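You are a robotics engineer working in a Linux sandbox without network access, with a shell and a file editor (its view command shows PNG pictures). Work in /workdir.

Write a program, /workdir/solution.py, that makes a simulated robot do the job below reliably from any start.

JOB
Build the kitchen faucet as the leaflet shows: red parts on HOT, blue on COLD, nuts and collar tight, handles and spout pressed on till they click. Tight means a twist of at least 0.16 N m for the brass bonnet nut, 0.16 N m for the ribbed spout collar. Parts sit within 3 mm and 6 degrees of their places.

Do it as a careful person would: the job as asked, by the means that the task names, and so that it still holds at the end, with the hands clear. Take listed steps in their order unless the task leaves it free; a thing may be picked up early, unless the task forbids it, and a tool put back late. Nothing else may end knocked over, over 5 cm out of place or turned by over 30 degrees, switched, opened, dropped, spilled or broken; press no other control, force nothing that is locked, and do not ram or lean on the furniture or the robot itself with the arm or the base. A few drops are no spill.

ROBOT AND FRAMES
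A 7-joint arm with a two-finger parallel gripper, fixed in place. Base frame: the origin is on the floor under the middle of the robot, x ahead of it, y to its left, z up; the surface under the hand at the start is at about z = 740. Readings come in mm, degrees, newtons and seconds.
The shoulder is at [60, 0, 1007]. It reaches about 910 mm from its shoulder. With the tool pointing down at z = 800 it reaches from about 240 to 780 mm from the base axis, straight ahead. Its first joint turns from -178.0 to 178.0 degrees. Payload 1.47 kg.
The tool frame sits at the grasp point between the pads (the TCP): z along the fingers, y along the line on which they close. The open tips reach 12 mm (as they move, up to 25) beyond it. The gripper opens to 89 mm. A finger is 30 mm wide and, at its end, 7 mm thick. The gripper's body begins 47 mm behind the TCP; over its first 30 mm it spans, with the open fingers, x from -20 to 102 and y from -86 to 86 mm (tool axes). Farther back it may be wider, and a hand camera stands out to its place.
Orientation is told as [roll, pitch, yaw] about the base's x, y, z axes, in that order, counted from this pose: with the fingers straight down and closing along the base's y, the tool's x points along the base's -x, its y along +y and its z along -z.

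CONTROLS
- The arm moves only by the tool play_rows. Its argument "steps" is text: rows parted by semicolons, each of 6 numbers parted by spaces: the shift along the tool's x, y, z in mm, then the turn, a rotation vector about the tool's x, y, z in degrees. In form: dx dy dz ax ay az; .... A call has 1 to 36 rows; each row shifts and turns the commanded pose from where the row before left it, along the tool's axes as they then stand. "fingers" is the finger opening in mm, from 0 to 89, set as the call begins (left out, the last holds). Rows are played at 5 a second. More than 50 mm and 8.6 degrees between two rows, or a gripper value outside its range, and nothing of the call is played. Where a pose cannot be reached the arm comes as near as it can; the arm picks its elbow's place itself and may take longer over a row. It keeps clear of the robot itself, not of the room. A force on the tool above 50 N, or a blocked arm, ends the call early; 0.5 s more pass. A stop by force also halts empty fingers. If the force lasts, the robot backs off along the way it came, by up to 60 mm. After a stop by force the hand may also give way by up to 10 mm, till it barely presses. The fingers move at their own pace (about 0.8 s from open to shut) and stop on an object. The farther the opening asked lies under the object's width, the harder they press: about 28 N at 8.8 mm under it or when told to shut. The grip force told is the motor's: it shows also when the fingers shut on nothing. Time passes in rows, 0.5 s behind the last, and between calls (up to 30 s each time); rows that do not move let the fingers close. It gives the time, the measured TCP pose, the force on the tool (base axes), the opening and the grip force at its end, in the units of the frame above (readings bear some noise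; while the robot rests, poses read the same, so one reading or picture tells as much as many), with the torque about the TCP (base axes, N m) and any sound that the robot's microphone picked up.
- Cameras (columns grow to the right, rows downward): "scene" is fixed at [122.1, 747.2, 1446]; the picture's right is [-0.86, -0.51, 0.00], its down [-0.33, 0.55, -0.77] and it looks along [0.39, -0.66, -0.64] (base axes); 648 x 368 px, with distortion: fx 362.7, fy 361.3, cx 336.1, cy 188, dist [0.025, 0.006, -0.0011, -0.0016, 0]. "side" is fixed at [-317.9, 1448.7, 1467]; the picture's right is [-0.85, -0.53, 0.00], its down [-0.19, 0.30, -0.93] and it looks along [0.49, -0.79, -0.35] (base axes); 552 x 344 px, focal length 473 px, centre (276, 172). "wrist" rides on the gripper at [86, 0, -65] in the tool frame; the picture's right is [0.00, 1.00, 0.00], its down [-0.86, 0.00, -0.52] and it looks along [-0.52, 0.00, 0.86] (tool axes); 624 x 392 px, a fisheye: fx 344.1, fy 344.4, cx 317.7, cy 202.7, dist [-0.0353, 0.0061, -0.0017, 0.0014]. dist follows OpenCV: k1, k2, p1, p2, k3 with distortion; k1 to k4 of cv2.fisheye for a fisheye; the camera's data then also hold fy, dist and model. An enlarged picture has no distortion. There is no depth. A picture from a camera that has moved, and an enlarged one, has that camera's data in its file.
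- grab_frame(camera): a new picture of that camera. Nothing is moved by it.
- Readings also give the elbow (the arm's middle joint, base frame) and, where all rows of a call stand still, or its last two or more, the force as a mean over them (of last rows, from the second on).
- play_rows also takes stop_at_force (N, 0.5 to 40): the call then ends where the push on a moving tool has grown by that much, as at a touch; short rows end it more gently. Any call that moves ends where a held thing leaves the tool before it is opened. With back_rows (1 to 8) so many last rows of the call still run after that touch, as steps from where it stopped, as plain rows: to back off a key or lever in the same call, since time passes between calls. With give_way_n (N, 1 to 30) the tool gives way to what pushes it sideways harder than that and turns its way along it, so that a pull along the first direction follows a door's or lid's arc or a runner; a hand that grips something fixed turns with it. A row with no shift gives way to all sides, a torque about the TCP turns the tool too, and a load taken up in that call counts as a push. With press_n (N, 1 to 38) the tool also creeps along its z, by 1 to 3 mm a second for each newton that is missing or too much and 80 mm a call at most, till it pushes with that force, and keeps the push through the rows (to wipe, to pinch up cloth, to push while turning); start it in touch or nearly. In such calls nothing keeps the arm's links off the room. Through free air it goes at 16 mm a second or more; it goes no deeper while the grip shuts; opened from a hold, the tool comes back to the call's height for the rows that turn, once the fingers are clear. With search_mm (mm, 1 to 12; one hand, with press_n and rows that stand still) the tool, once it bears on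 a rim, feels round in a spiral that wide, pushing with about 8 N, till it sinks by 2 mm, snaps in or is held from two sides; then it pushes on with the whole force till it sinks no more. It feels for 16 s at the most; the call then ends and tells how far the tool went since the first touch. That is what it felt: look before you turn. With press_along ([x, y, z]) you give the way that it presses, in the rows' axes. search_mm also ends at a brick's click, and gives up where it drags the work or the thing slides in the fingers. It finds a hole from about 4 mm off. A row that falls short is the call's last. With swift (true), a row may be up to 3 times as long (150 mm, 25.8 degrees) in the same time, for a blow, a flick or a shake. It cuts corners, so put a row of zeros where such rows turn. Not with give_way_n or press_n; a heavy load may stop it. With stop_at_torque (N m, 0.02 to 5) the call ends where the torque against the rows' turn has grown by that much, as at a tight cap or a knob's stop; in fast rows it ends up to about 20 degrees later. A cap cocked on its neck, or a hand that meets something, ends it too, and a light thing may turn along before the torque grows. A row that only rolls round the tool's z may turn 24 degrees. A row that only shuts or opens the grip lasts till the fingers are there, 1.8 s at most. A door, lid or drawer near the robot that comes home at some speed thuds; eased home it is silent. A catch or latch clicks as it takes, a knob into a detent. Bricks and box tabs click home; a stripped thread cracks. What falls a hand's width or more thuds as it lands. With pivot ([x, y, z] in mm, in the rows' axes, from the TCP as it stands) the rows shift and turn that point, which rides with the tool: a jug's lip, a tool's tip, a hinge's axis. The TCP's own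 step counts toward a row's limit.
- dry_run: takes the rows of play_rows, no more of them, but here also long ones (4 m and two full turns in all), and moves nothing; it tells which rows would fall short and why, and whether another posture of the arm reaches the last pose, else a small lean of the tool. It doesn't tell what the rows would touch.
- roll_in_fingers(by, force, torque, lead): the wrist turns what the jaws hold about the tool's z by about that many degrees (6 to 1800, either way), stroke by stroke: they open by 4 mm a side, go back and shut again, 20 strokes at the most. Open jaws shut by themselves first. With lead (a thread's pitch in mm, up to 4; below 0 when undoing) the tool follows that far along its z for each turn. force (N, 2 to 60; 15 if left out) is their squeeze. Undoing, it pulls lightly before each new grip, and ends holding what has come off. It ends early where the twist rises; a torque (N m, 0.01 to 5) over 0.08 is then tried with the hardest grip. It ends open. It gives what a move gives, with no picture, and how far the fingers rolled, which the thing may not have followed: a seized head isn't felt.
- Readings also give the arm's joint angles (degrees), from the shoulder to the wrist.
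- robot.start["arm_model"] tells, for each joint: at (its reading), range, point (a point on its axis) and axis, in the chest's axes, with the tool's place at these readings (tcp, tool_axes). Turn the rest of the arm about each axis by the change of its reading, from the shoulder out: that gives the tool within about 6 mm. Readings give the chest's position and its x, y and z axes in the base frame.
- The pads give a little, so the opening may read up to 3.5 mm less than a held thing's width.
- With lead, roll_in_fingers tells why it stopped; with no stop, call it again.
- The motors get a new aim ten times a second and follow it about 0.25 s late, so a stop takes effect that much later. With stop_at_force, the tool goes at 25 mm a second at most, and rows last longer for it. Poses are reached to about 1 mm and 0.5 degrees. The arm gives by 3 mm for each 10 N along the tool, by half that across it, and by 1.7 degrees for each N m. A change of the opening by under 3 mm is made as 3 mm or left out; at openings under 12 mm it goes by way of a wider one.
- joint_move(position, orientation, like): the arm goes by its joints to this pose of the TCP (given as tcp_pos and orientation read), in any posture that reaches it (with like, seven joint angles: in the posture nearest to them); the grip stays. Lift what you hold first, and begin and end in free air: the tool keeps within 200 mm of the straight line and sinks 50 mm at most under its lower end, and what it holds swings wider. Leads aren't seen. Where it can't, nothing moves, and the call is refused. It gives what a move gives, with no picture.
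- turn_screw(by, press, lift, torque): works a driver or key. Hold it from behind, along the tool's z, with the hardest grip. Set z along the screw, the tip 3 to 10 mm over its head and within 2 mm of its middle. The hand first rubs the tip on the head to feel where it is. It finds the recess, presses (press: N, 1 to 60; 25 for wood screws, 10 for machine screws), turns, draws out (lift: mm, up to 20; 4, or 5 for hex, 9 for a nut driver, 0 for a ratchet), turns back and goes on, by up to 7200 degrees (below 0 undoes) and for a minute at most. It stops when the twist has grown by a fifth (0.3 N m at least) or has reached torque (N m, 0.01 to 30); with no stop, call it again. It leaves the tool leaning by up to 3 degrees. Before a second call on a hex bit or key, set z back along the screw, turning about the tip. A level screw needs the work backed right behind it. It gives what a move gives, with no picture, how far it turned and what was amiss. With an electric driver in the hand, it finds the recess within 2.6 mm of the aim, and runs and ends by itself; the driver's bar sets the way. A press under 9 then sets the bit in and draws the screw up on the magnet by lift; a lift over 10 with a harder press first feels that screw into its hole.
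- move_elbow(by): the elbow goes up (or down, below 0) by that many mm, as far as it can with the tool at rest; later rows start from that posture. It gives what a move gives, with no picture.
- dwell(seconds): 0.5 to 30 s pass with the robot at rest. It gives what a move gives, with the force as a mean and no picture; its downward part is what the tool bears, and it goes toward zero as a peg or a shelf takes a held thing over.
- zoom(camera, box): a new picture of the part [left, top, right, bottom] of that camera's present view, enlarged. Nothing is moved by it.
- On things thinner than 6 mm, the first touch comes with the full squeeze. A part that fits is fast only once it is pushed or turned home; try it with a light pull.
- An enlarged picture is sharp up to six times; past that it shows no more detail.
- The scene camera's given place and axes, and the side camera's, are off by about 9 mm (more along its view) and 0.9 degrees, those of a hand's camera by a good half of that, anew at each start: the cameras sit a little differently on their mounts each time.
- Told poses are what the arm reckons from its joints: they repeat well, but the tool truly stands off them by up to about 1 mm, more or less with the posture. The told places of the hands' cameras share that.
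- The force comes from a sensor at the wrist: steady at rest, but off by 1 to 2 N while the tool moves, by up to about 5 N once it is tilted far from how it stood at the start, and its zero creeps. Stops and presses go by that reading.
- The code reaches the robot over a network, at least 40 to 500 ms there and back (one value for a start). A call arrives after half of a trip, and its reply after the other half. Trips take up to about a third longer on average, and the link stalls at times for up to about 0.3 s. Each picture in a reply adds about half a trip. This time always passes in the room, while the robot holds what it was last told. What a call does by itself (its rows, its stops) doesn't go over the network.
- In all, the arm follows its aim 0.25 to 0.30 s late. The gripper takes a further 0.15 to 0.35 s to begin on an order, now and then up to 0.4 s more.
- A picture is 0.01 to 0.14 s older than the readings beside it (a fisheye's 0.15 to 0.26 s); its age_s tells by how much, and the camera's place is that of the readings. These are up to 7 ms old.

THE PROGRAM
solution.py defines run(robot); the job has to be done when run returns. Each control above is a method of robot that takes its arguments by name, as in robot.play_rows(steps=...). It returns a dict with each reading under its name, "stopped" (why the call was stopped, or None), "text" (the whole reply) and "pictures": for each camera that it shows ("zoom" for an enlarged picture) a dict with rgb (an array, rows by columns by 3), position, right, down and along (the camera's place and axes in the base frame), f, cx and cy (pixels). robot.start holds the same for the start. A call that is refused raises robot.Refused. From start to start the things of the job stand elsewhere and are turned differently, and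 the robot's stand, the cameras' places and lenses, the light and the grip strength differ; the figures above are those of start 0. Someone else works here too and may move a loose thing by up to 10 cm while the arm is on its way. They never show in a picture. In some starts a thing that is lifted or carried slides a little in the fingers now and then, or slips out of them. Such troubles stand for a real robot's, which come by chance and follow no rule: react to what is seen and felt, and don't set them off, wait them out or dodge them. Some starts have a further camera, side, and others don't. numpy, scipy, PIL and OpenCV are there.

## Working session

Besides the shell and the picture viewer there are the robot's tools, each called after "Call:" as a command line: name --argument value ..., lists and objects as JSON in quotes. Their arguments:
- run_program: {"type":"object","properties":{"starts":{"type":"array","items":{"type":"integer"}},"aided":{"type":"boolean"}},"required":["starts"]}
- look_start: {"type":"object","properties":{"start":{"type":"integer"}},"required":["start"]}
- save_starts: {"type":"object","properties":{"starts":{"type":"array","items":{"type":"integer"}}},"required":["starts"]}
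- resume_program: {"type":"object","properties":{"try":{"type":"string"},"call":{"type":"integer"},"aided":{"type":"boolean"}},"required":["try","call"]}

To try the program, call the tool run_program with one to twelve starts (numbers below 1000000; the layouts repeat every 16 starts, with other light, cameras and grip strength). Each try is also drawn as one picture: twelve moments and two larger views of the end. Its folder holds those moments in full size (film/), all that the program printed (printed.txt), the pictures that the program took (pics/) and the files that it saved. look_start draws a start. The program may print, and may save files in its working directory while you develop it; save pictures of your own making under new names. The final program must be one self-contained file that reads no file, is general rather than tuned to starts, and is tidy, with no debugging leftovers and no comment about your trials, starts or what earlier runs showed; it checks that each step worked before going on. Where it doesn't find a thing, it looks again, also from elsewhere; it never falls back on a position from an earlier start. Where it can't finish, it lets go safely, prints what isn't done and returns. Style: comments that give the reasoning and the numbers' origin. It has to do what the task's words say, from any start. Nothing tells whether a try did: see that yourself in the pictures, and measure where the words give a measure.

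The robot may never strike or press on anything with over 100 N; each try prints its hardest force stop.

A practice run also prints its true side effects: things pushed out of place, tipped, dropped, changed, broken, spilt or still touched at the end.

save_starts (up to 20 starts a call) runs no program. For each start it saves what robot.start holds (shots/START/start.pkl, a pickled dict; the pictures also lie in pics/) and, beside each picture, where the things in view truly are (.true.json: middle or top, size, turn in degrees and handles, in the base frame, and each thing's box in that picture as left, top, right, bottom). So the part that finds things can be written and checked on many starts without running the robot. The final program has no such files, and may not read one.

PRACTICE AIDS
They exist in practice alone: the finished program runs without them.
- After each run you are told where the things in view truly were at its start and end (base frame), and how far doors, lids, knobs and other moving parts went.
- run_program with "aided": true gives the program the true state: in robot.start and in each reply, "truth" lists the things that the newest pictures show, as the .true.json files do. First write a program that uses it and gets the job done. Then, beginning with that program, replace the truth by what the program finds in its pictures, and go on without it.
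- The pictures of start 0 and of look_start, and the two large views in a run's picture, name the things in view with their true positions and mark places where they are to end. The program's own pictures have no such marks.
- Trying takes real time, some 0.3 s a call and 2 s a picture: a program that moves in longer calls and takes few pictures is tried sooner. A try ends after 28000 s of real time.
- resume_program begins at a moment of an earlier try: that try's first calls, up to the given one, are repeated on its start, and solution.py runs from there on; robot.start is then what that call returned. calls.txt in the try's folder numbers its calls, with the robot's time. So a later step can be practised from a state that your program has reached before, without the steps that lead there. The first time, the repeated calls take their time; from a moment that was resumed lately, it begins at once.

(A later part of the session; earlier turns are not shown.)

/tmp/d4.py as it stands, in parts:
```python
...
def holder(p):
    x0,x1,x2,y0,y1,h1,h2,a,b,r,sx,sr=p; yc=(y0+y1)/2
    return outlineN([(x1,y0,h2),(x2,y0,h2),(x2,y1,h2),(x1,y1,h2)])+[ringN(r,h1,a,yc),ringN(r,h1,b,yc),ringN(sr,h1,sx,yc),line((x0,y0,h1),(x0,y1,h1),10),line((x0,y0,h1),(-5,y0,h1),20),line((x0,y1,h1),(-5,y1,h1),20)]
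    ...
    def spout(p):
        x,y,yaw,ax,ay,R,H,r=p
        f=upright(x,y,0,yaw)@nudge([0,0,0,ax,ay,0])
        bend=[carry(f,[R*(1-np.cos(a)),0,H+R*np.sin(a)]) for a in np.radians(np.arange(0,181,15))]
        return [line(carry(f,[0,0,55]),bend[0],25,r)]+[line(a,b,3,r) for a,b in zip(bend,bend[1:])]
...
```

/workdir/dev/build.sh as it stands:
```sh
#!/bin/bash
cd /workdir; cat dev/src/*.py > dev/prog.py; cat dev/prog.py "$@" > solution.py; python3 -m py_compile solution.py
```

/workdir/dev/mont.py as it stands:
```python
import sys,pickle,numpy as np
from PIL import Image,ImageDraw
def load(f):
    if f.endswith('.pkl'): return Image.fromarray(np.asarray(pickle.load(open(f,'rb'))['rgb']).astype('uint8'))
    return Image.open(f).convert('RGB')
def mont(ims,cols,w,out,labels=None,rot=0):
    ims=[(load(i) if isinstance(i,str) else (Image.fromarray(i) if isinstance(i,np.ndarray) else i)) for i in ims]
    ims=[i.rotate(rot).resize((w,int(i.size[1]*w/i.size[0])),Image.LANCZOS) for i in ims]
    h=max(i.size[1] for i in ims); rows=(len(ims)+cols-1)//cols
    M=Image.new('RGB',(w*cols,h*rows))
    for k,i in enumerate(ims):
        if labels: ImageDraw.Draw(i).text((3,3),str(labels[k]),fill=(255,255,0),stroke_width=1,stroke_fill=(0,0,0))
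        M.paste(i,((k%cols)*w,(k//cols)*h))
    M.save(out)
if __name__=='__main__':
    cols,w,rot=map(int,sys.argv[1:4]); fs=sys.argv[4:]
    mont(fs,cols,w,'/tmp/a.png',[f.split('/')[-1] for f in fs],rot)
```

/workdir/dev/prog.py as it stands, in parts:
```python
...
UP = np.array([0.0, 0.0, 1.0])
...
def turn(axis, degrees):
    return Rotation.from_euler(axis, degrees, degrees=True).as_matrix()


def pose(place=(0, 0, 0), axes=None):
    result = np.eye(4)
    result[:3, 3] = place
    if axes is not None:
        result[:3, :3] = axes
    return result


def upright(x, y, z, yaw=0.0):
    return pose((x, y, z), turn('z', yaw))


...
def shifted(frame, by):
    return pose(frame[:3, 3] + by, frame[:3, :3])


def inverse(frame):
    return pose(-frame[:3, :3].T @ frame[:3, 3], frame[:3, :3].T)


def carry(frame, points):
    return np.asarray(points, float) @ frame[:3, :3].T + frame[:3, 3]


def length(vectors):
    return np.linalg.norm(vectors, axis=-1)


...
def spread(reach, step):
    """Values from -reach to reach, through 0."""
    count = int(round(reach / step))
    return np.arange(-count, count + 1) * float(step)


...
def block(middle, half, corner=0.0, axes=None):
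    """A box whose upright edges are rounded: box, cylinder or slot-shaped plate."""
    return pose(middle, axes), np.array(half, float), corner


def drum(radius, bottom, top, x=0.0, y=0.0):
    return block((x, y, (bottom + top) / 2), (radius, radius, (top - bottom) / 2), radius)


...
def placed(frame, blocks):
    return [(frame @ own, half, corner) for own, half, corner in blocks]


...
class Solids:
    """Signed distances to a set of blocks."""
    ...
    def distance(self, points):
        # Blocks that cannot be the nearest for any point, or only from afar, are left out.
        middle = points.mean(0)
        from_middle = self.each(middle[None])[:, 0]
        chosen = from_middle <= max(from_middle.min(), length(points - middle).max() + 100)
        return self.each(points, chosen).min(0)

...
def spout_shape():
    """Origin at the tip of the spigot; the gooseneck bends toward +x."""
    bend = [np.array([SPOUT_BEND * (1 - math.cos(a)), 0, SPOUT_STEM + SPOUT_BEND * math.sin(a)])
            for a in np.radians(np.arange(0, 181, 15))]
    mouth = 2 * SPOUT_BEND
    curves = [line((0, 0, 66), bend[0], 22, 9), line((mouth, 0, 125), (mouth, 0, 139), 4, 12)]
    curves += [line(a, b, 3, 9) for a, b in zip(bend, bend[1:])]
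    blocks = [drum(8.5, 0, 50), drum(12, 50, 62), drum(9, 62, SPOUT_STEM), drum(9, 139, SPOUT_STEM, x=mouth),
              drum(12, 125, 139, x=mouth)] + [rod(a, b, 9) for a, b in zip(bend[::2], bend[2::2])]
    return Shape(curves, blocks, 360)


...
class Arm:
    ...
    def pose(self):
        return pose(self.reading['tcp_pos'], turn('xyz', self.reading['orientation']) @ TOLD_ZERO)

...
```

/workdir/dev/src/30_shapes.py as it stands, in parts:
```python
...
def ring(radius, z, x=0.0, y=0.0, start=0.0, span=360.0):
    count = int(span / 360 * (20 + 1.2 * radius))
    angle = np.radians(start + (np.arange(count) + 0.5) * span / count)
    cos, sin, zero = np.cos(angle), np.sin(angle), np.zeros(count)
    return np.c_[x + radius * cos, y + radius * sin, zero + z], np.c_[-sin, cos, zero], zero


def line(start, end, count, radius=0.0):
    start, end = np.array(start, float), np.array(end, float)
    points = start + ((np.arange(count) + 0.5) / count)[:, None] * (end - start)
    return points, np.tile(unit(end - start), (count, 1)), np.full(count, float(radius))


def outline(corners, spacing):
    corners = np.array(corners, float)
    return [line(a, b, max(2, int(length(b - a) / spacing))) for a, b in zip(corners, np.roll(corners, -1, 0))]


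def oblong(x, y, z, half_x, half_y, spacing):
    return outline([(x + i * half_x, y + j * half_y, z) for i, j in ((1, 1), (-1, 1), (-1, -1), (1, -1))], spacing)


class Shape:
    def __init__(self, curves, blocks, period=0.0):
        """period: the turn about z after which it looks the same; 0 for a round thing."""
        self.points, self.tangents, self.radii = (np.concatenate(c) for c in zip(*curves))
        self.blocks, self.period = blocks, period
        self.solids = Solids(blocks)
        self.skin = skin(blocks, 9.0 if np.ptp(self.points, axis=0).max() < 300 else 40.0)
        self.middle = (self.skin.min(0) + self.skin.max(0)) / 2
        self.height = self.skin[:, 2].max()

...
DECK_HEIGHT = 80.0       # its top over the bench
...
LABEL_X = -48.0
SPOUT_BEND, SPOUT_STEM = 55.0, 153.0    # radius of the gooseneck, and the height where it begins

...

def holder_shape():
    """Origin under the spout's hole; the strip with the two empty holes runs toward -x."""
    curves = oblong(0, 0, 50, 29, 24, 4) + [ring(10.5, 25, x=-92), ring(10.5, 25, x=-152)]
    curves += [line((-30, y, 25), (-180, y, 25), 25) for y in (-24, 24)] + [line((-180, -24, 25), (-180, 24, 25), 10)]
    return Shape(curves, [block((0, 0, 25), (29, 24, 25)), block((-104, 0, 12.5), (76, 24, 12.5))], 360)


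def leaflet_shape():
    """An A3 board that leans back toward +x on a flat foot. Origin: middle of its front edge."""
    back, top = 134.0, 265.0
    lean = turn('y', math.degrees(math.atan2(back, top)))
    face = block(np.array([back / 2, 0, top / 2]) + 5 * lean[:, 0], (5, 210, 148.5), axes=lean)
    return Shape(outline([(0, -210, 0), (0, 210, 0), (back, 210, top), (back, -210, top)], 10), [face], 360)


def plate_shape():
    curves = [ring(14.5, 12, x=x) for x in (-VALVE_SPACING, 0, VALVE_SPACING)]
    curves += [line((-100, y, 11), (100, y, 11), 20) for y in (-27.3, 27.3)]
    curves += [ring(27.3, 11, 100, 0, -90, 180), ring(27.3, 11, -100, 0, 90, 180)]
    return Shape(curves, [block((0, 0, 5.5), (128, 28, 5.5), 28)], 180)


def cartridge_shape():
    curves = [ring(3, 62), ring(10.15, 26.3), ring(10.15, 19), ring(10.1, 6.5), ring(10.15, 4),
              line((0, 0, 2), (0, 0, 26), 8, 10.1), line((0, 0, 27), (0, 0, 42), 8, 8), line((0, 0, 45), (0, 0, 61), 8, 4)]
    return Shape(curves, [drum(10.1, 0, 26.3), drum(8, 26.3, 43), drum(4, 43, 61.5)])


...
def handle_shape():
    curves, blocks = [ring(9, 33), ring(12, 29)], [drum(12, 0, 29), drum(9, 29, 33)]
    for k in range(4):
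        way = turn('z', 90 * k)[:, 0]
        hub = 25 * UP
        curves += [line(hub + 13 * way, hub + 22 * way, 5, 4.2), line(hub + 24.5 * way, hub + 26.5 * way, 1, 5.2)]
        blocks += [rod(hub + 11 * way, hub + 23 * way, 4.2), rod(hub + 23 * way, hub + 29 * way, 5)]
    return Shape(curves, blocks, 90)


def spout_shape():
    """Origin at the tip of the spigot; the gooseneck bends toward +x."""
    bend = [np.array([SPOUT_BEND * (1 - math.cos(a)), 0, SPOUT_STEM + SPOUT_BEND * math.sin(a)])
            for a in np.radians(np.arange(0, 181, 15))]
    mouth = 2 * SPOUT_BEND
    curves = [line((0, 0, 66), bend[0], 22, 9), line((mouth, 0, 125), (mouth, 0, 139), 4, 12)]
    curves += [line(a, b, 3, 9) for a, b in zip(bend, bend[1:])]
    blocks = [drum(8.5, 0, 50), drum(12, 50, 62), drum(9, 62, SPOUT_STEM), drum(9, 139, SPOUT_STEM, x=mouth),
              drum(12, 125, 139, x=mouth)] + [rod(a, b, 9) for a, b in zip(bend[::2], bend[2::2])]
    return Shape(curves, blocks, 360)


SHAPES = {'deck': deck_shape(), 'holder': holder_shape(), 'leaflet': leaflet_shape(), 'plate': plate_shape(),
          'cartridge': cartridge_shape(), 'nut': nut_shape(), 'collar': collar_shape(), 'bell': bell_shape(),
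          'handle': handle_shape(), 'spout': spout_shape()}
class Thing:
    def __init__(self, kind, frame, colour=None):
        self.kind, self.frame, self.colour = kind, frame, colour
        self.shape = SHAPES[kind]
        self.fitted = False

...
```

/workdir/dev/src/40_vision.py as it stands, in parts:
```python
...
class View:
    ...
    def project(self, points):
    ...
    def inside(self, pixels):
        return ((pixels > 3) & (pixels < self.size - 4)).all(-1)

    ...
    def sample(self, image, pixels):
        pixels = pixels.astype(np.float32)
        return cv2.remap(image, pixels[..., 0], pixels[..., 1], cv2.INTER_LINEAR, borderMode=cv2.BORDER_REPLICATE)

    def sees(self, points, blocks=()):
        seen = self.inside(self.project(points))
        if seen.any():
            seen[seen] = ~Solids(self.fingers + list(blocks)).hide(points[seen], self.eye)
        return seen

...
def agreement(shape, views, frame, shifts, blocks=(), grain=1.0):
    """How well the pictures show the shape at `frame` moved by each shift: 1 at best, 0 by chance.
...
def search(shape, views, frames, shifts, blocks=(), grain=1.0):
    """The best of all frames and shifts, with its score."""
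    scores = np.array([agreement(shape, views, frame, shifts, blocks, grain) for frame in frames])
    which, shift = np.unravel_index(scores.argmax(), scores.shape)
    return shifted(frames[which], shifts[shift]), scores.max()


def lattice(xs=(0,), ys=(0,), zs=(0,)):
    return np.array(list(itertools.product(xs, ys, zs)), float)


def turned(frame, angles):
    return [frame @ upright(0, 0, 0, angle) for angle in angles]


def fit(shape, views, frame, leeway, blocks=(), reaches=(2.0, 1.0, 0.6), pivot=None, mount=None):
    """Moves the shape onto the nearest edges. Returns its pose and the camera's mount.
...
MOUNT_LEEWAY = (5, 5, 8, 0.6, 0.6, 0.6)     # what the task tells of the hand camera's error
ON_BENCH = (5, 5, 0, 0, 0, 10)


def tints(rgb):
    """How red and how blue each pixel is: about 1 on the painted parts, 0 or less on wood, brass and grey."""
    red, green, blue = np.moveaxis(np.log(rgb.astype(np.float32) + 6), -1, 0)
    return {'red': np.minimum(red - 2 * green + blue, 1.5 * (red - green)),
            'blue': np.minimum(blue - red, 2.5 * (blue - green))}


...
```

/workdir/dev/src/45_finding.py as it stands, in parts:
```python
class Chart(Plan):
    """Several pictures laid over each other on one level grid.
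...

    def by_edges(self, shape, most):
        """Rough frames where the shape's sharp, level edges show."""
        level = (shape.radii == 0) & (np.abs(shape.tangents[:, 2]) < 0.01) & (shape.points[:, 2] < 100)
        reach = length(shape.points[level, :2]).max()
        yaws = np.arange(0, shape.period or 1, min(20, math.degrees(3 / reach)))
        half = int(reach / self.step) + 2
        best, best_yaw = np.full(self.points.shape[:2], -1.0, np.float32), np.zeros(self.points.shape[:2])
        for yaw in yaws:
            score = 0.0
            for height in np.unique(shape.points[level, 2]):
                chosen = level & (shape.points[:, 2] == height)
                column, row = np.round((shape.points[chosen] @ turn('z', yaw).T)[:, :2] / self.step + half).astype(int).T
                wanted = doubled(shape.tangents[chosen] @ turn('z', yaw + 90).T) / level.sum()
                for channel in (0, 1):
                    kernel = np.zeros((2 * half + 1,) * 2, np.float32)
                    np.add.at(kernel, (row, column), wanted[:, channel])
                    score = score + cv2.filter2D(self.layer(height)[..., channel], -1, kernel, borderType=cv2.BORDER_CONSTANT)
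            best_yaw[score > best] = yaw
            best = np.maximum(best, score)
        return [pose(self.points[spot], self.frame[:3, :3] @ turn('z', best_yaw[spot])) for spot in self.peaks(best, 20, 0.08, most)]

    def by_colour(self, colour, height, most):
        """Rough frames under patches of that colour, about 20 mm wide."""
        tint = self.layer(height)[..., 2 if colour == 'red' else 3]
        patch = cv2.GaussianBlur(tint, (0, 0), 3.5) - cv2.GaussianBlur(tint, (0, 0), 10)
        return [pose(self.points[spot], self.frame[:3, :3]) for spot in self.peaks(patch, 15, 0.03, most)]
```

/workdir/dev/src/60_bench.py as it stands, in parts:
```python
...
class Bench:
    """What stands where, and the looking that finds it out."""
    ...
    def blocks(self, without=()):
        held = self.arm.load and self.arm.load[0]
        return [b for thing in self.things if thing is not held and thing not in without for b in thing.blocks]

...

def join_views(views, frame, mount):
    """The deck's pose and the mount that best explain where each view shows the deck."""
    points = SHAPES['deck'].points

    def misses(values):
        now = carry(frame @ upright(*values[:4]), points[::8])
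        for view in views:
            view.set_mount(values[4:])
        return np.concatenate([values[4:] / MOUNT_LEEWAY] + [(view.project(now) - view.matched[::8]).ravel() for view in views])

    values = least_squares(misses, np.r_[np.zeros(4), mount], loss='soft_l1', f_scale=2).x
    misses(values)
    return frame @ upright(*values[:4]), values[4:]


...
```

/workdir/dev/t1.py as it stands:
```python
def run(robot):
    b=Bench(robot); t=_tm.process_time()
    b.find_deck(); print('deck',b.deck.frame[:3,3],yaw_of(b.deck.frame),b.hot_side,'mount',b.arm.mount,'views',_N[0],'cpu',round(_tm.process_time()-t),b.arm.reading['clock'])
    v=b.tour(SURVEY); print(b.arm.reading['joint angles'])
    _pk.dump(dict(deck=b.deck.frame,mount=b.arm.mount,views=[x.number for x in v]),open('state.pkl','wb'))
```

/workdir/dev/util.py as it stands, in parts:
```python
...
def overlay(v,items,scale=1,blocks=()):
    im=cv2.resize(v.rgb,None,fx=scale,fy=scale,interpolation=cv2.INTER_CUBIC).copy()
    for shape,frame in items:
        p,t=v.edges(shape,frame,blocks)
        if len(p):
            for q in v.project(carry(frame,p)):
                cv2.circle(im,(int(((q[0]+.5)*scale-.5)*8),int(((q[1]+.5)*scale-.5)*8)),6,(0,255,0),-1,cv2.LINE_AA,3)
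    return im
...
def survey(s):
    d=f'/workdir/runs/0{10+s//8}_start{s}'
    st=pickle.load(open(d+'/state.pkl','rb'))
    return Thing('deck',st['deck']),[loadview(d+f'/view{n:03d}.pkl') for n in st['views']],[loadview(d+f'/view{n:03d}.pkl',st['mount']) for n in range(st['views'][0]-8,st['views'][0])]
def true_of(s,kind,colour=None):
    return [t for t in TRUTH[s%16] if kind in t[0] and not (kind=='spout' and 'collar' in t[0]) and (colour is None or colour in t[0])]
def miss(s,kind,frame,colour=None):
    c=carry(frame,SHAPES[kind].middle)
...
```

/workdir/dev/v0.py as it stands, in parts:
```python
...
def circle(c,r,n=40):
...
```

View /tmp/a.png

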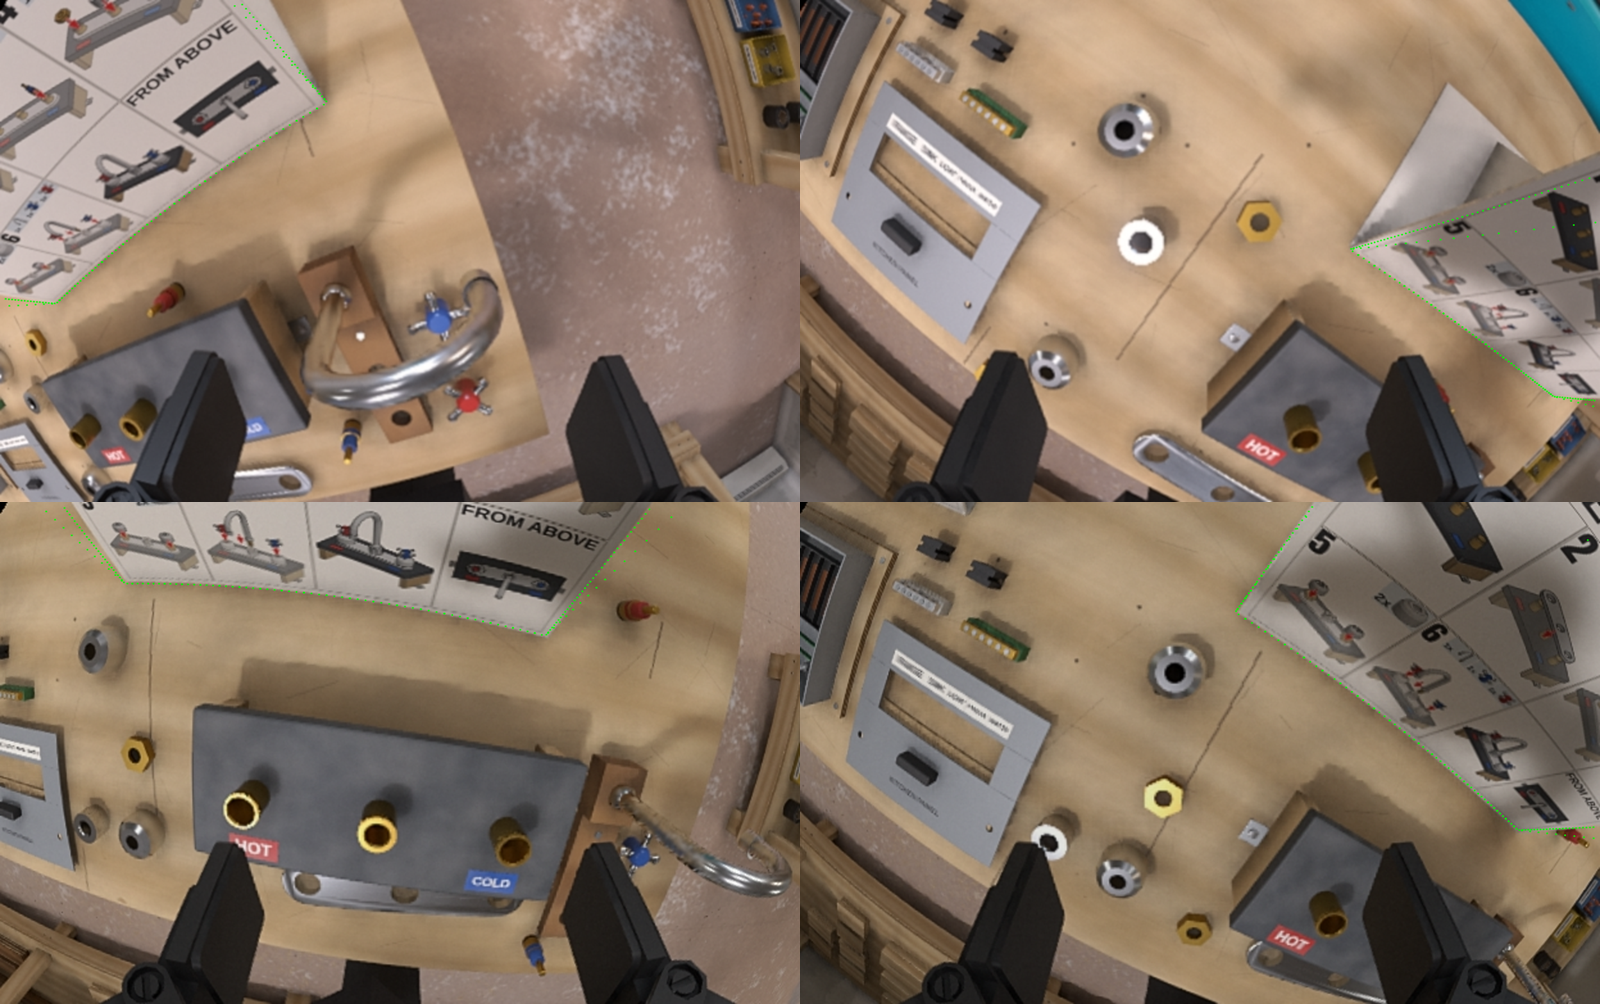

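```bash
cd /workdir && python3 - <<'EOF'
import re
p='/workdir/dev/src/30_shapes.py'; s=open(p).read()
a=s.index('def holder_shape'); b=s.index('def plate_shape')
s=s[:a]+'''def holder_shape():
    """Origin under the spout's hole; the strip with the two empty holes runs toward -x."""
    curves = oblong(0, 0, 33.5, 30, 25, 4) + [ring(10.5, 15.5, x=-95), ring(10.5, 15.5, x=-155), ring(3.6, 15.5, x=-49.7)]
    curves += [line((-35, y, 15.5), (-185, y, 15.5), 25) for y in (-25, 25)] + [line((-185, -25, 15.5), (-185, 25, 15.5), 10)]
    return Shape(curves, [block((0, 0, 17), (30, 25, 17)), block((-107, 0, 8), (78, 25, 8))], 360)


def leaflet_shape():
    """An A3 board that leans back toward +x on a flat foot. Origin: middle of its front edge."""
    back, top = 142.0, 265.0
    lean = turn('y', math.degrees(math.atan2(back, top)))
    face = block(np.array([back / 2, 0, top / 2]) + 5 * lean[:, 0], (5, 210, 150), axes=lean)
    foot = block((97, 0, 0), (97, 210, 4))
    return Shape(outline([(0, -210, 4), (0, 210, 4), (back, 210, top), (back, -210, top)], 8), [face, foot], 360)


'''+s[b:]
s=s.replace("SPOUT_BEND, SPOUT_STEM = 55.0, 153.0","SPOUT_BEND, SPOUT_STEM = 55.0, 151.5")
s=s.replace("curves = [line((0, 0, 66), bend[0], 22, 9), line((mouth, 0, 125), (mouth, 0, 139), 4, 12)]","curves = [line((0, 0, 50), bend[0], 25, 9)]")
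s=s.replace("drum(8.5, 0, 50), drum(12, 50, 62), drum(9, 62, SPOUT_STEM)","drum(9, 0, SPOUT_STEM), drum(13.5, 33, 42)")
s=s.replace('''    def __init__(self, curves, blocks, period=0.0):
        """period: the turn about z after which it looks the same; 0 for a round thing."""
''','''    def __init__(self, curves, blocks, period=0.0, paint=None):
        """period: the turn about z after which it looks the same; 0 for a round thing.

        paint: points on its red or blue part.
        """
        self.paint = paint
''')
s=s.replace("[drum(10.1, 0, 26.3), drum(8, 26.3, 43), drum(4, 43, 61.5)])","[drum(10.1, 0, 26.3), drum(8, 26.3, 43), drum(4, 43, 61.5)],\n                 paint=np.vstack([ring(10.2, 23)[0], ring(9.2, 26.4)[0]]))")
s=s.replace("    return Shape(curves, blocks, 90)","    return Shape(curves, blocks, 90, ring(5, 33.1)[0])")
s=s.replace("def __init__(self, kind, frame, colour=None):","def __init__(self, kind, frame=None, colour=None):")
open(p,'w').write(s)

p='/workdir/dev/src/45_finding.py'; s=open(p).read()
s=s.replace("def by_edges(self, shape, most):","def by_edges(self, shape, most, yaws=None):")
s=s.replace("""        yaws = np.arange(0, shape.period or 1, min(20, math.degrees(3 / reach)))
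""","""        if yaws is None:
            yaws = np.arange(0, shape.period or 1, min(20, math.degrees(3 / reach)))
""")
s+='''

def paint_share(thing, frame, views, blocks):
    """How much of the thing's painted part shows its colour; None if none of it is in sight."""
    points, values = carry(frame, thing.shape.paint), []
    for view in views:
        seen = view.sees(points, list(blocks) + placed(frame, thing.shape.blocks))
        if seen.any():
            values.append(tints(view.sample(view.smooth, view.project(points[seen])[None]))[thing.colour][0])
    return (np.concatenate(values) > 0.2).mean() if values else None


# Least agreement for a match: midway between right and wrong matches on this kit.
# Thin chrome bars show their edges badly, but the painted parts must show their colour too.
LEAST_AGREEMENT = {'plate': 0.42, 'nut': 0.46, 'collar': 0.5, 'bell': 0.44, 'handle': 0.2, 'cartridge': 0.2,
                   'holder': 0.25, 'leaflet': 0.25, 'spout': 0.25}


def merit(thing, frame, views, blocks):
    """Above 1 if the pictures show the thing at that pose."""
    score = agreement(thing.shape, views, frame, lattice(), blocks)[0] / LEAST_AGREEMENT[thing.kind]
    if thing.colour and (paint_share(thing, frame, views, blocks) or 0) < 0.3:
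        return 0.0
    return score


def match(thing, frame, views, blocks, reach=4.0):
    """Settles a thing that stands on the bench onto the pictures, from a rough frame."""
    shape = thing.shape
    yaws = (0,) if not shape.period else np.arange(0, shape.period, 10) if shape.period <= 90 else spread(1.5, 1.5)
    grain = max(1.0, reach / 6)
    frame, _ = search(shape, views, turned(frame, yaws), lattice(spread(reach, grain), spread(reach, grain)), blocks, grain)
    leeway = (5, 5, 0, 0, 0, 10 if shape.period else 0)
    return fit(shape, views, frame, leeway, blocks, (1.5 * grain, 1.0, 0.7))[0]
'''
open(p,'w').write(s)
p='/workdir/dev/src/40_vision.py'; s=open(p).read()
s=s.replace("ON_BENCH = (5, 5, 0, 0, 0, 10)\n","")
open(p,'w').write(s)

p='/workdir/dev/src/60_bench.py'; s=open(p).read()
s=s.replace("""        return [b for thing in self.things if thing is not held and thing not in without for b in thing.blocks]""",
"""        return [b for thing in self.things if thing.frame is not None and thing is not held and thing not in without
                for b in thing.blocks]""")
s=s.replace('''

def join_views''','''
    def chart(self, views):
        return Chart(shifted(self.deck.frame, -DECK_HEIGHT * UP), 360, 540, views, self.blocks())

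    def identify(self, wanted, views):
        """Gives each wanted thing the best match in the pictures that no other thing explains."""
        chart, blocks, matches = self.chart(views), self.blocks(), []
        for thing in {str(thing): thing for thing in wanted}.values():
            for frame in self.candidates(thing, chart):
                if not self.taken(thing, frame):
                    frame = match(thing, frame, views, blocks, 40 if thing.kind == 'leaflet' else 4)
                    matches.append((merit(thing, frame, views, blocks), str(thing), frame))
        for score, name, frame in sorted(matches, key=lambda item: -item[0]):
            thing = next((thing for thing in wanted if str(thing) == name and thing.frame is None), None)
            if thing and score > 1 and not self.taken(thing, frame):
                thing.frame = frame

    def candidates(self, thing, chart):
        if thing.colour:
            return chart.by_colour(thing.colour, round(thing.shape.paint[0, 2]), 5)
        if thing.kind == 'leaflet':     # it faces the worker, as the deck's labels do
            behind = inverse(self.deck.frame)
            return [frame for frame in chart.by_edges(thing.shape, 30, spread(40, 1)) if (behind @ frame)[0, 3] > 0][:8]
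        if thing.kind == 'holder':      # it is screwed to the bench, square to the deck
            return chart.by_edges(thing.shape, 4, (0, 90, 180, 270))
        return chart.by_edges(thing.shape, 5)

    def taken(self, thing, frame):
        """Whether the thing would cut into a known one there."""
        return Solids(self.blocks([thing])).distance(carry(frame, thing.shape.skin)).min() < -4

    def find_spout(self, spout, holder, views):
        """It stands in the holder's hole, free to swivel, and leans toward its mouth."""
        blocks = self.blocks([holder])
        frames = [frame @ pose(axes=turn('y', 2.5)) for frame in turned(holder.frame, np.arange(0, 360, 4))]
        frame, _ = search(spout.shape, views, frames, lattice(), blocks, 2.5)
        frame, _ = fit(spout.shape, views, frame, (1, 1, 1, 2, 2, 4), blocks, (3, 2, 1))
        if merit(spout, frame, views, blocks) > 1:
            spout.frame = frame


def join_views''')
open(p,'w').write(s)
EOF
dev/build.sh dev/hooks.py dev/t1.py
cat >> dev/util.py <<'EOF'
class FakeRobot:
    def __init__(s,n): s.start=pickle.load(open(f'/workdir/shots/{n}/start.pkl','rb'))
KITL=[('plate',None),('cartridge','red'),('cartridge','blue'),('nut',None),('nut',None),('collar',None),('bell',None),('bell',None),('handle','red'),('handle','blue')]
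EOF
cat > /tmp/d6.py <<'EOF'
import sys; sys.path.insert(0,'/workdir/dev')
from util import *
for s in map(int,sys.argv[1:]):
    deck,vs,cal=survey(s); t0=time.time()
    b=Bench(FakeRobot(s)); b.deck=deck; b.things=[deck]; b.level=deck.frame[2,3]-80
    fx=[Thing('leaflet'),Thing('holder')]; sp=Thing('spout'); parts=[Thing(k,None,c) for k,c in KITL]
    b.things+=fx+[sp]+parts
    b.identify(fx,vs); t1=time.time()
    if fx[1].frame is not None: b.find_spout(sp,fx[1],vs)
    t2=time.time(); b.identify(parts,vs)
    out=f'{s}: '
    for t in b.things[1:]:
        if t.frame is None: out+=f'{t}:MISSING '; continue
        m=merit(t,t.frame,vs,b.blocks([t]))
        e=miss(s,t.kind,t.frame,t.colour) if t.kind not in('holder','leaflet') else (length((inverse(deck.frame)@t.frame)[:2,3]-(30.6,-224.5)) if t.kind=='holder' else miss(s,'leaflet',t.frame))
        out+=f"{(t.colour or '')[:1]}{t.kind[:3]} {m:.1f}/{e:.0f} "
    print(out,'t',round(t1-t0),round(t2-t1),round(time.time()-t2),flush=True)
    pickle.dump([(t.kind,t.colour,t.frame) for t in b.things],open(f'/workdir/dev/map{s}.pkl','wb'))
EOF
export OMP_NUM_THREADS=1; (python3 /tmp/d6.py 0 1 2 3 4 5 6 7 & python3 /tmp/d6.py 8 9 10 11 12 13 14 15; wait)
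```

```text
8: lea 2.7/999 hol 2.1/1 spo 1.9/23 pla 1.2/2 red cartridge:MISSING blue cartridge:MISSING nut 1.8/1 nut 1.7/2 col 1.5/2 bel 1.4/2 bel 1.4/2 rhan 1.4/3 bhan 1.3/3  t 10 3 25
0: lea 3.3/0 hol 2.9/1 spo 2.0/1 pla 1.5/1 red cartridge:MISSING bcar 0.0/270 nut 1.6/1 nut 1.3/1 col 1.5/1 bel 1.4/1 bel 1.3/1 rhan 1.8/1 bhan 0.0/1  t 11 2 27
9: lea 3.3/4 hol 3.0/0 spo 2.6/2 pla 1.5/2 red cartridge:MISSING bcar 0.4/297 nut 1.8/2 nut 1.5/3 col 1.4/2 bel 1.6/3 bel 1.2/2 rhan 2.3/3 bhan 0.0/4  t 8 3 29
1: lea 3.0/2 hol 2.9/0 spo 2.1/1 pla 1.6/2 rcar 2.6/3 blue cartridge:MISSING nut 1.8/2 nut 1.5/2 col 1.6/2 bel 1.7/2 bel 1.4/2 rhan 2.3/2 bhan 2.1/2  t 9 3 27
10: lea 3.1/4 hol 3.2/1 spo 2.7/1 pla 1.4/3 rcar 2.4/2 blue cartridge:MISSING nut 1.7/4 nut 1.5/3 col 1.4/3 bel 1.5/3 bel 1.4/3 rhan 2.0/3 bhan 2.2/3  t 10 3 26
2: lea 3.4/1 hol 3.0/0 spo 1.9/1 pla 1.4/0 rcar 2.0/1 bcar 0.5/305 nut 1.7/0 nut 1.4/0 col 1.3/0 bel 1.7/1 bel 1.5/1 rhan 2.0/0 bhan 0.0/1  t 10 2 26
11: lea 3.2/0 hol 3.0/0 spo 2.3/2 pla 1.4/0 rcar 2.3/2 blue cartridge:MISSING nut 1.8/1 nut 1.6/1 col 1.6/1 bel 1.6/1 bel 1.3/0 rhan 1.7/1 bhan 2.3/1  t 11 3 29
3: lea 2.9/2 hol 3.0/0 spo 2.2/1 pla 1.6/2 red cartridge:MISSING blue cartridge:MISSING nut 1.7/2 nut 1.6/2 col 1.5/1 bel 1.3/2 bel 1.2/1 rhan 2.1/1 bhan 1.9/0  t 12 4 29
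4: lea 3.0/4 hol 2.8/1 spo 2.2/2 pla 1.3/2 red cartridge:MISSING blue cartridge:MISSING nut 1.7/2 nut 1.4/2 col 1.5/2 bel 1.6/2 bel 1.3/2 rhan 1.6/3 bhan 1.5/3  t 14 4 38
12: lea 3.0/2 hol 2.8/1 spo 2.1/1 pla 1.5/1 rcar 0.4/360 blue cartridge:MISSING nut 1.6/1 nut 1.3/1 col 1.3/1 bel 1.5/1 bel 1.3/1 rhan 0.0/1 bhan 2.0/1  t 15 4 41
13: lea 3.1/2 hol 2.8/0 spo 2.2/2 pla 1.4/1 rcar 2.1/1 blue cartridge:MISSING nut 1.6/1 nut 1.6/1 col 1.5/1 bel 1.6/1 bel 1.4/1 rhan 2.0/2 bhan 1.7/1  t 13 3 34
5: lea 2.6/4 hol 2.6/1 spo 1.9/15 pla 1.3/3 rcar 1.8/2 blue cartridge:MISSING nut 1.5/4 nut 1.4/3 col 1.4/3 bel 1.3/3 bel 1.3/3 rhan 1.8/2 bhan 1.7/1  t 15 3 40
14: lea 3.0/3 hol 3.0/0 spo 2.1/3 pla 1.6/2 rcar 2.4/3 bcar 0.0/362 nut 1.9/3 nut 1.8/2 col 1.4/2 bel 1.5/2 bel 1.4/2 rhan 2.0/4 bhan 0.0/3  t 13 3 39
6: lea 3.2/1 hol 2.9/0 spo 2.0/2 pla 1.5/0 rcar 2.3/1 blue cartridge:MISSING nut 1.7/1 nut 1.7/1 col 1.3/1 bel 1.5/1 bel 1.3/1 rhan 1.9/1 bhan 2.3/1  t 14 4 37
15: lea 3.2/999 hol 2.9/0 spo 2.2/7 pla 1.5/1 rcar 0.3/212 blue cartridge:MISSING nut 1.7/0 nut 1.7/1 col 1.3/1 bel 1.4/0 bel 1.4/0 rhan 0.0/1 bhan 1.6/1  t 15 4 38
7: lea 3.2/3 hol 2.9/1 spo 1.8/2 pla 1.6/1 red cartridge:MISSING blue cartridge:MISSING nut 1.7/2 nut 1.7/2 col 1.3/3 bel 1.5/2 bel 1.3/2 rhan 2.1/1 bhan 1.9/2  t 17 3 39
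```

```bash
cd /workdir && cat > /tmp/d7.py <<'EOF'
import sys; sys.path.insert(0,'/workdir/dev')
from util import *
ims=[]
for s in (7,3):
    deck,vs,cal=survey(s)
    for col in ('red','blue'):
        t=true_of(s,'cartridge',col)[0]; f=upright(t[1],t[2],deck.frame[2,3]-80)
        th=Thing('cartridge',None,col); f=match(th,f,vs,deck.blocks)
        for v in vs:
            c=v.project(carry(f,[0,0,30]))
            if v.sees(carry(f,[[0,0,30]]),deck.blocks)[0] and v.inside(c+20) and v.inside(c-20):
                im=cv2.resize(cv2.getRectSubPix(v.rgb,(50,50),tuple(map(float,c))),None,fx=4,fy=4,interpolation=cv2.INTER_CUBIC)
                P=carry(f,th.shape.paint); ok=v.sees(P,placed(f,th.shape.blocks))
                for q in (v.project(P[ok])-c+24.5)*4+1.5: cv2.circle(im,(int(q[0]),int(q[1])),1,(0,255,0),-1)
                ims.append(im); print(s,col,np.round(tints(v.sample(v.smooth,v.project(P[ok])[None]))[col][0][::3],2))
mont(ims,6,200,'/tmp/a.png')
for s in (8,5,15):
    m=pickle.load(open(f'/workdir/dev/map{s}.pkl','rb')); f=inverse(m[0][2])@m[3][2]; print(f[:3,3],Rotation.from_matrix(f[:3,:3]).as_euler('ZYX',degrees=True))
EOF
python3 /tmp/d7.py
```

```text
7 red [-0.02 -0.   -0.09 -0.07 -0.08 -0.03 -0.08 -0.1   0.2  -0.01  0.01 -0.02  0.   -0.07 -0.06]
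7 red [-0.05  0.04  0.23  0.11  0.07 -0.05 -0.05 -0.01  0.1   0.24  0.11 -0.01 -0.03  0.21]
7 blue [-0.65 -0.01 -0.63 -0.62 -0.42 -0.23 -0.31 -0.59 -0.16 -0.32 -0.5  -0.37 -0.11 -0.19 -0.53]
7 blue [-0.36 -0.08  0.15  0.08 -0.16 -0.42 -0.31 -0.13  0.08  0.14 -0.03 -0.17 -0.14 -0.06]
7 blue [-0.16  0.07  0.15  0.19 -0.07 -0.36 -0.18  0.12  0.37  0.41  0.2  -0.24 -0.14 -0.06]
3 red [ 0.03 -0.14 -0.11 -0.07 -0.05 -0.05 -0.12  0.   -0.03 -0.11 -0.08 -0.07 -0.04 -0.06 -0.01]
3 red [ 0.18  0.22  0.23  0.1  -0.06 -0.04  0.13  0.27  0.39  0.28 -0.02  0.07  0.05  0.15]
3 blue [ 0.05 -0.56 -0.48 -0.49 -0.46 -0.52 -0.78 -0.2  -0.28 -0.4  -0.45 -0.39 -0.52 -0.57 -0.03]
3 blue [-0.25 -0.16 -0.15 -0.42 -0.57 -0.58 -0.35 -0.15 -0.15 -0.14 -0.24 -0.45 -0.42 -0.27]
[  29.19 -224.85  -80.77] [-113.43    2.45   -0.82]
[  30.08 -224.42  -82.38] [-105.15    2.01   -0.63]
[  31.22 -223.3   -80.63] [-96.72   2.5    0.22]
```

View /tmp/a.png

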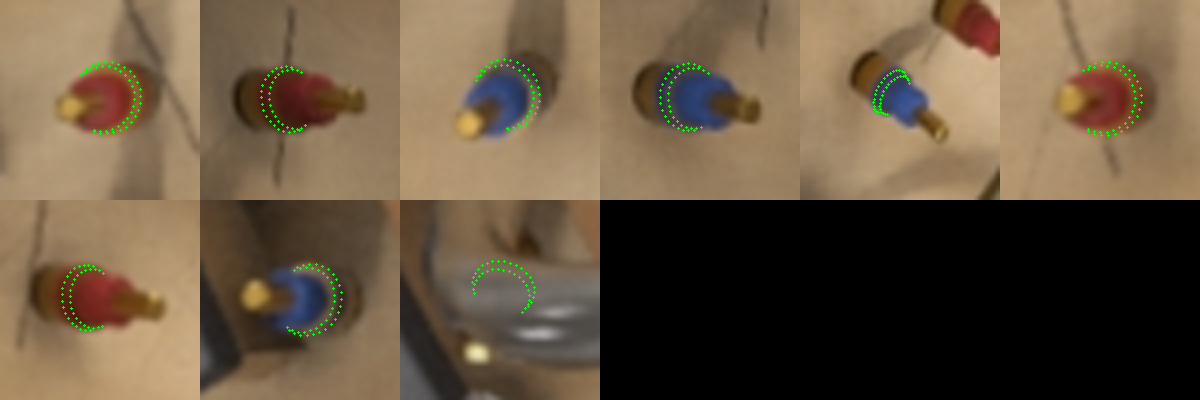

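```bash
cd /workdir && sed -i 's/paint=np.vstack(\[ring(10.2, 23)\[0\], ring(9.2, 26.4)\[0\]\])/paint=np.vstack([ring(8.1, 35)[0], ring(6, 43.1)[0]])/' dev/src/30_shapes.py && sed -i 's/\.min() < -4/.min() < -2/' dev/src/60_bench.py && dev/build.sh dev/hooks.py dev/t1.py && cat > /tmp/d8.py <<'EOF'
import sys; sys.path.insert(0,'/workdir/dev')
from util import *
ims=[]
for s in (8,5):
    deck,vs,cal=survey(s)
    m=pickle.load(open(f'/workdir/dev/map{s}.pkl','rb'))
    for v in vs[2:5]: ims.append(overlay(v,[(SHAPES['spout'],m[3][2])],2,deck.blocks))
mont(ims,3,620,'/tmp/a.png')
EOF
python3 /tmp/d8.py
```

```text
(no output)
```

View /tmp/a.png

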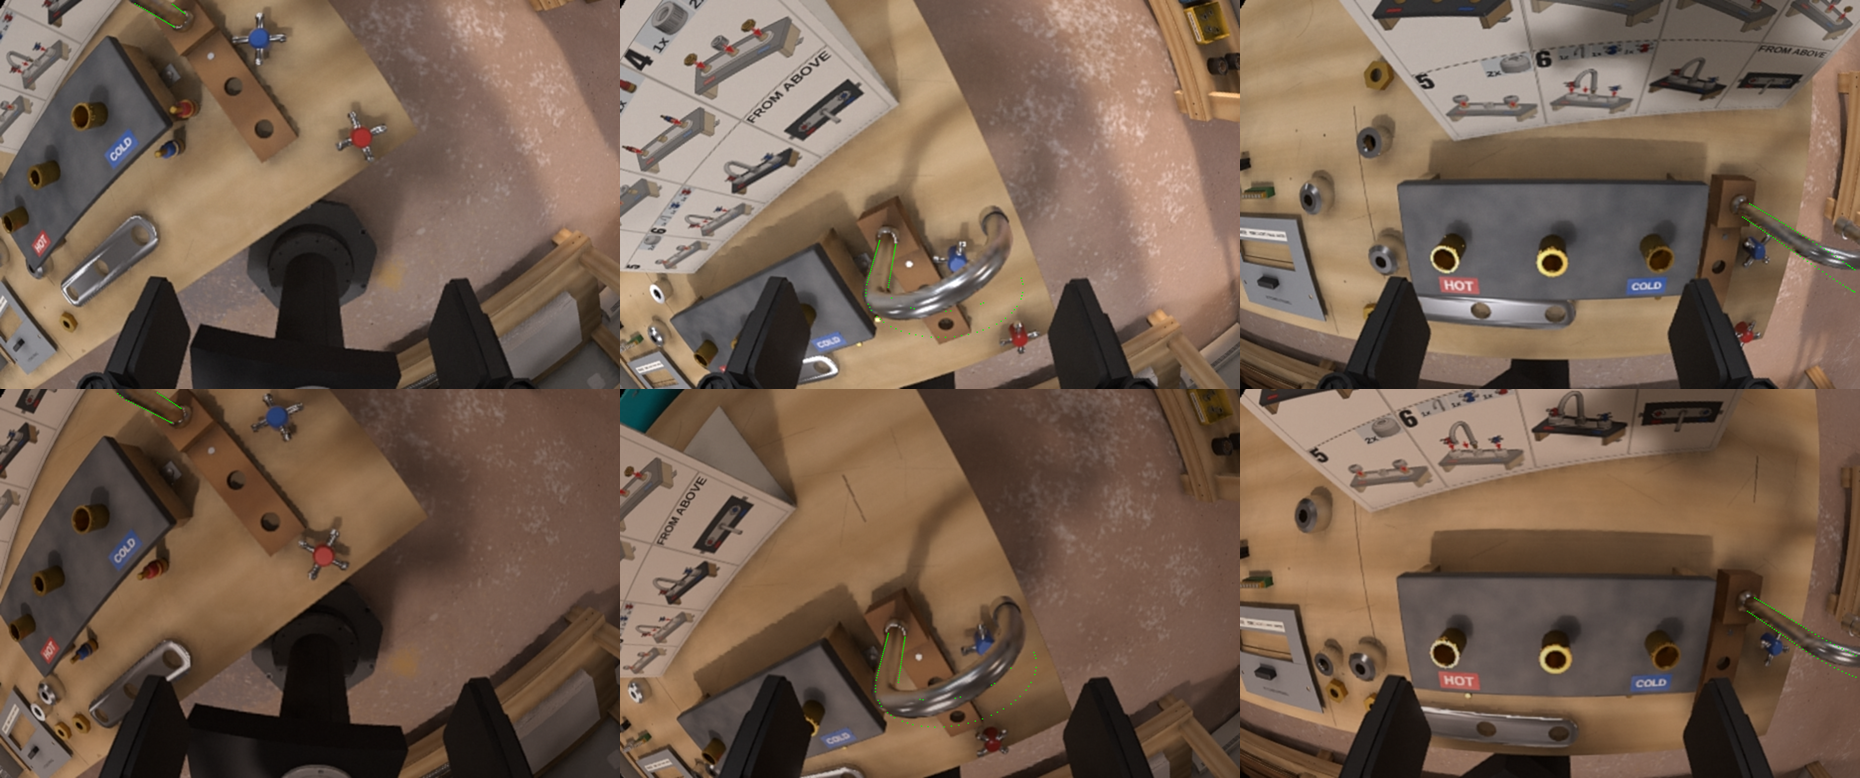

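```bash
cd /workdir && python3 - <<'EOF'
p='/workdir/dev/src/30_shapes.py'; s=open(p).read()
s=s.replace("curves = [line((0, 0, 50), bend[0], 25, 9)]","curves = [line((0, 0, 50), bend[0], 14, 9), line((mouth, 0, 130), bend[-1], 5, 10)]")
s=s.replace("curves += [line(a, b, 3, 9) for a, b in zip(bend, bend[1:])]","curves += [line(a, b, 4, 9) for a, b in zip(bend, bend[1:])]")
open(p,'w').write(s)
p='/workdir/dev/src/60_bench.py'; s=open(p).read()
s=s.replace("np.arange(0, 360, 4))]","np.arange(0, 360, 2))]")
open(p,'w').write(s)
EOF
dev/build.sh dev/hooks.py dev/t1.py; export OMP_NUM_THREADS=1; (python3 /tmp/d6.py 5 15 & python3 -m cProfile -o /tmp/prof /tmp/d6.py 8; wait); python3 -c "
import pstats; pstats.Stats('/tmp/prof').sort_stats('cumtime').print_stats('prog.py',18)" | tail -24 | cut -c1-130
```

```text
5: lea 2.6/4 hol 2.7/1 spo 2.3/1 pla 1.3/3 rcar 1.8/2 blue cartridge:MISSING nut 1.5/4 nut 1.4/3 col 1.4/3 bel 1.3/3 bel 1.3/3 rhan 1.8/2 bhan 1.9/1  t 13 7 43
8: lea 2.7/999 hol 2.2/1 spo 2.5/1 pla 1.2/2 rcar 1.8/2 bcar 1.7/2 nut 1.8/1 nut 1.7/2 col 1.5/2 bel 1.4/2 bel 1.4/2 rhan 1.4/3 bhan 1.4/3  t 13 9 46
15: lea 3.2/999 hol 3.0/0 spo 2.5/1 pla 1.5/1 rcar 1.8/0 bcar 2.1/1 nut 1.7/0 nut 1.7/1 col 1.3/1 bel 1.4/0 bel 1.4/0 rhan 1.7/1 bhan 1.5/0  t 13 6 40
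   List reduced from 2710 to 99 due to restriction <'prog.py'>
   List reduced from 99 to 18 due to restriction <18>

   ncalls  tottime  percall  cumtime  percall filename:lineno(function)
        2    0.002    0.001   57.492   28.746 /workdir/dev/prog.py:1030(identify)
       10    0.000    0.000   43.331    4.333 /workdir/dev/prog.py:1043(candidates)
        6    0.938    0.156   40.401    6.734 /workdir/dev/prog.py:698(by_edges)
     5003    2.937    0.001   20.396    0.004 /workdir/dev/prog.py:164(hide)
     2706    0.074    0.000   19.183    0.007 /workdir/dev/prog.py:496(edges)
      343    0.284    0.001   17.414    0.051 /workdir/dev/prog.py:545(agreement)
    75234    0.999    0.000   16.264    0.000 /workdir/dev/prog.py:157(distance)
      752    1.184    0.002   15.569    0.021 /workdir/dev/prog.py:685(layer)
       36    0.003    0.000   15.238    0.423 /workdir/dev/prog.py:565(search)
       35    0.002    0.000   12.304    0.352 /workdir/dev/prog.py:751(match)
     2706    0.251    0.000   11.979    0.004 /workdir/dev/prog.py:330(edges)
     2856    0.139    0.000   11.445    0.004 /workdir/dev/prog.py:490(sees)
   150468   10.986    0.000   11.381    0.000 /workdir/dev/prog.py:149(each)
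        1    0.001    0.001    9.431    9.431 /workdir/dev/prog.py:1057(find_spout)
       36    0.021    0.001    6.426    0.178 /workdir/dev/prog.py:580(fit)
    18937    4.310    0.000    6.066    0.000 /workdir/dev/prog.py:470(project)
       72    0.462    0.006    5.118    0.071 /workdir/dev/prog.py:637(draw)
       72    0.039    0.001    4.340    0.060 /workdir/dev/prog.py:640(seen)
```

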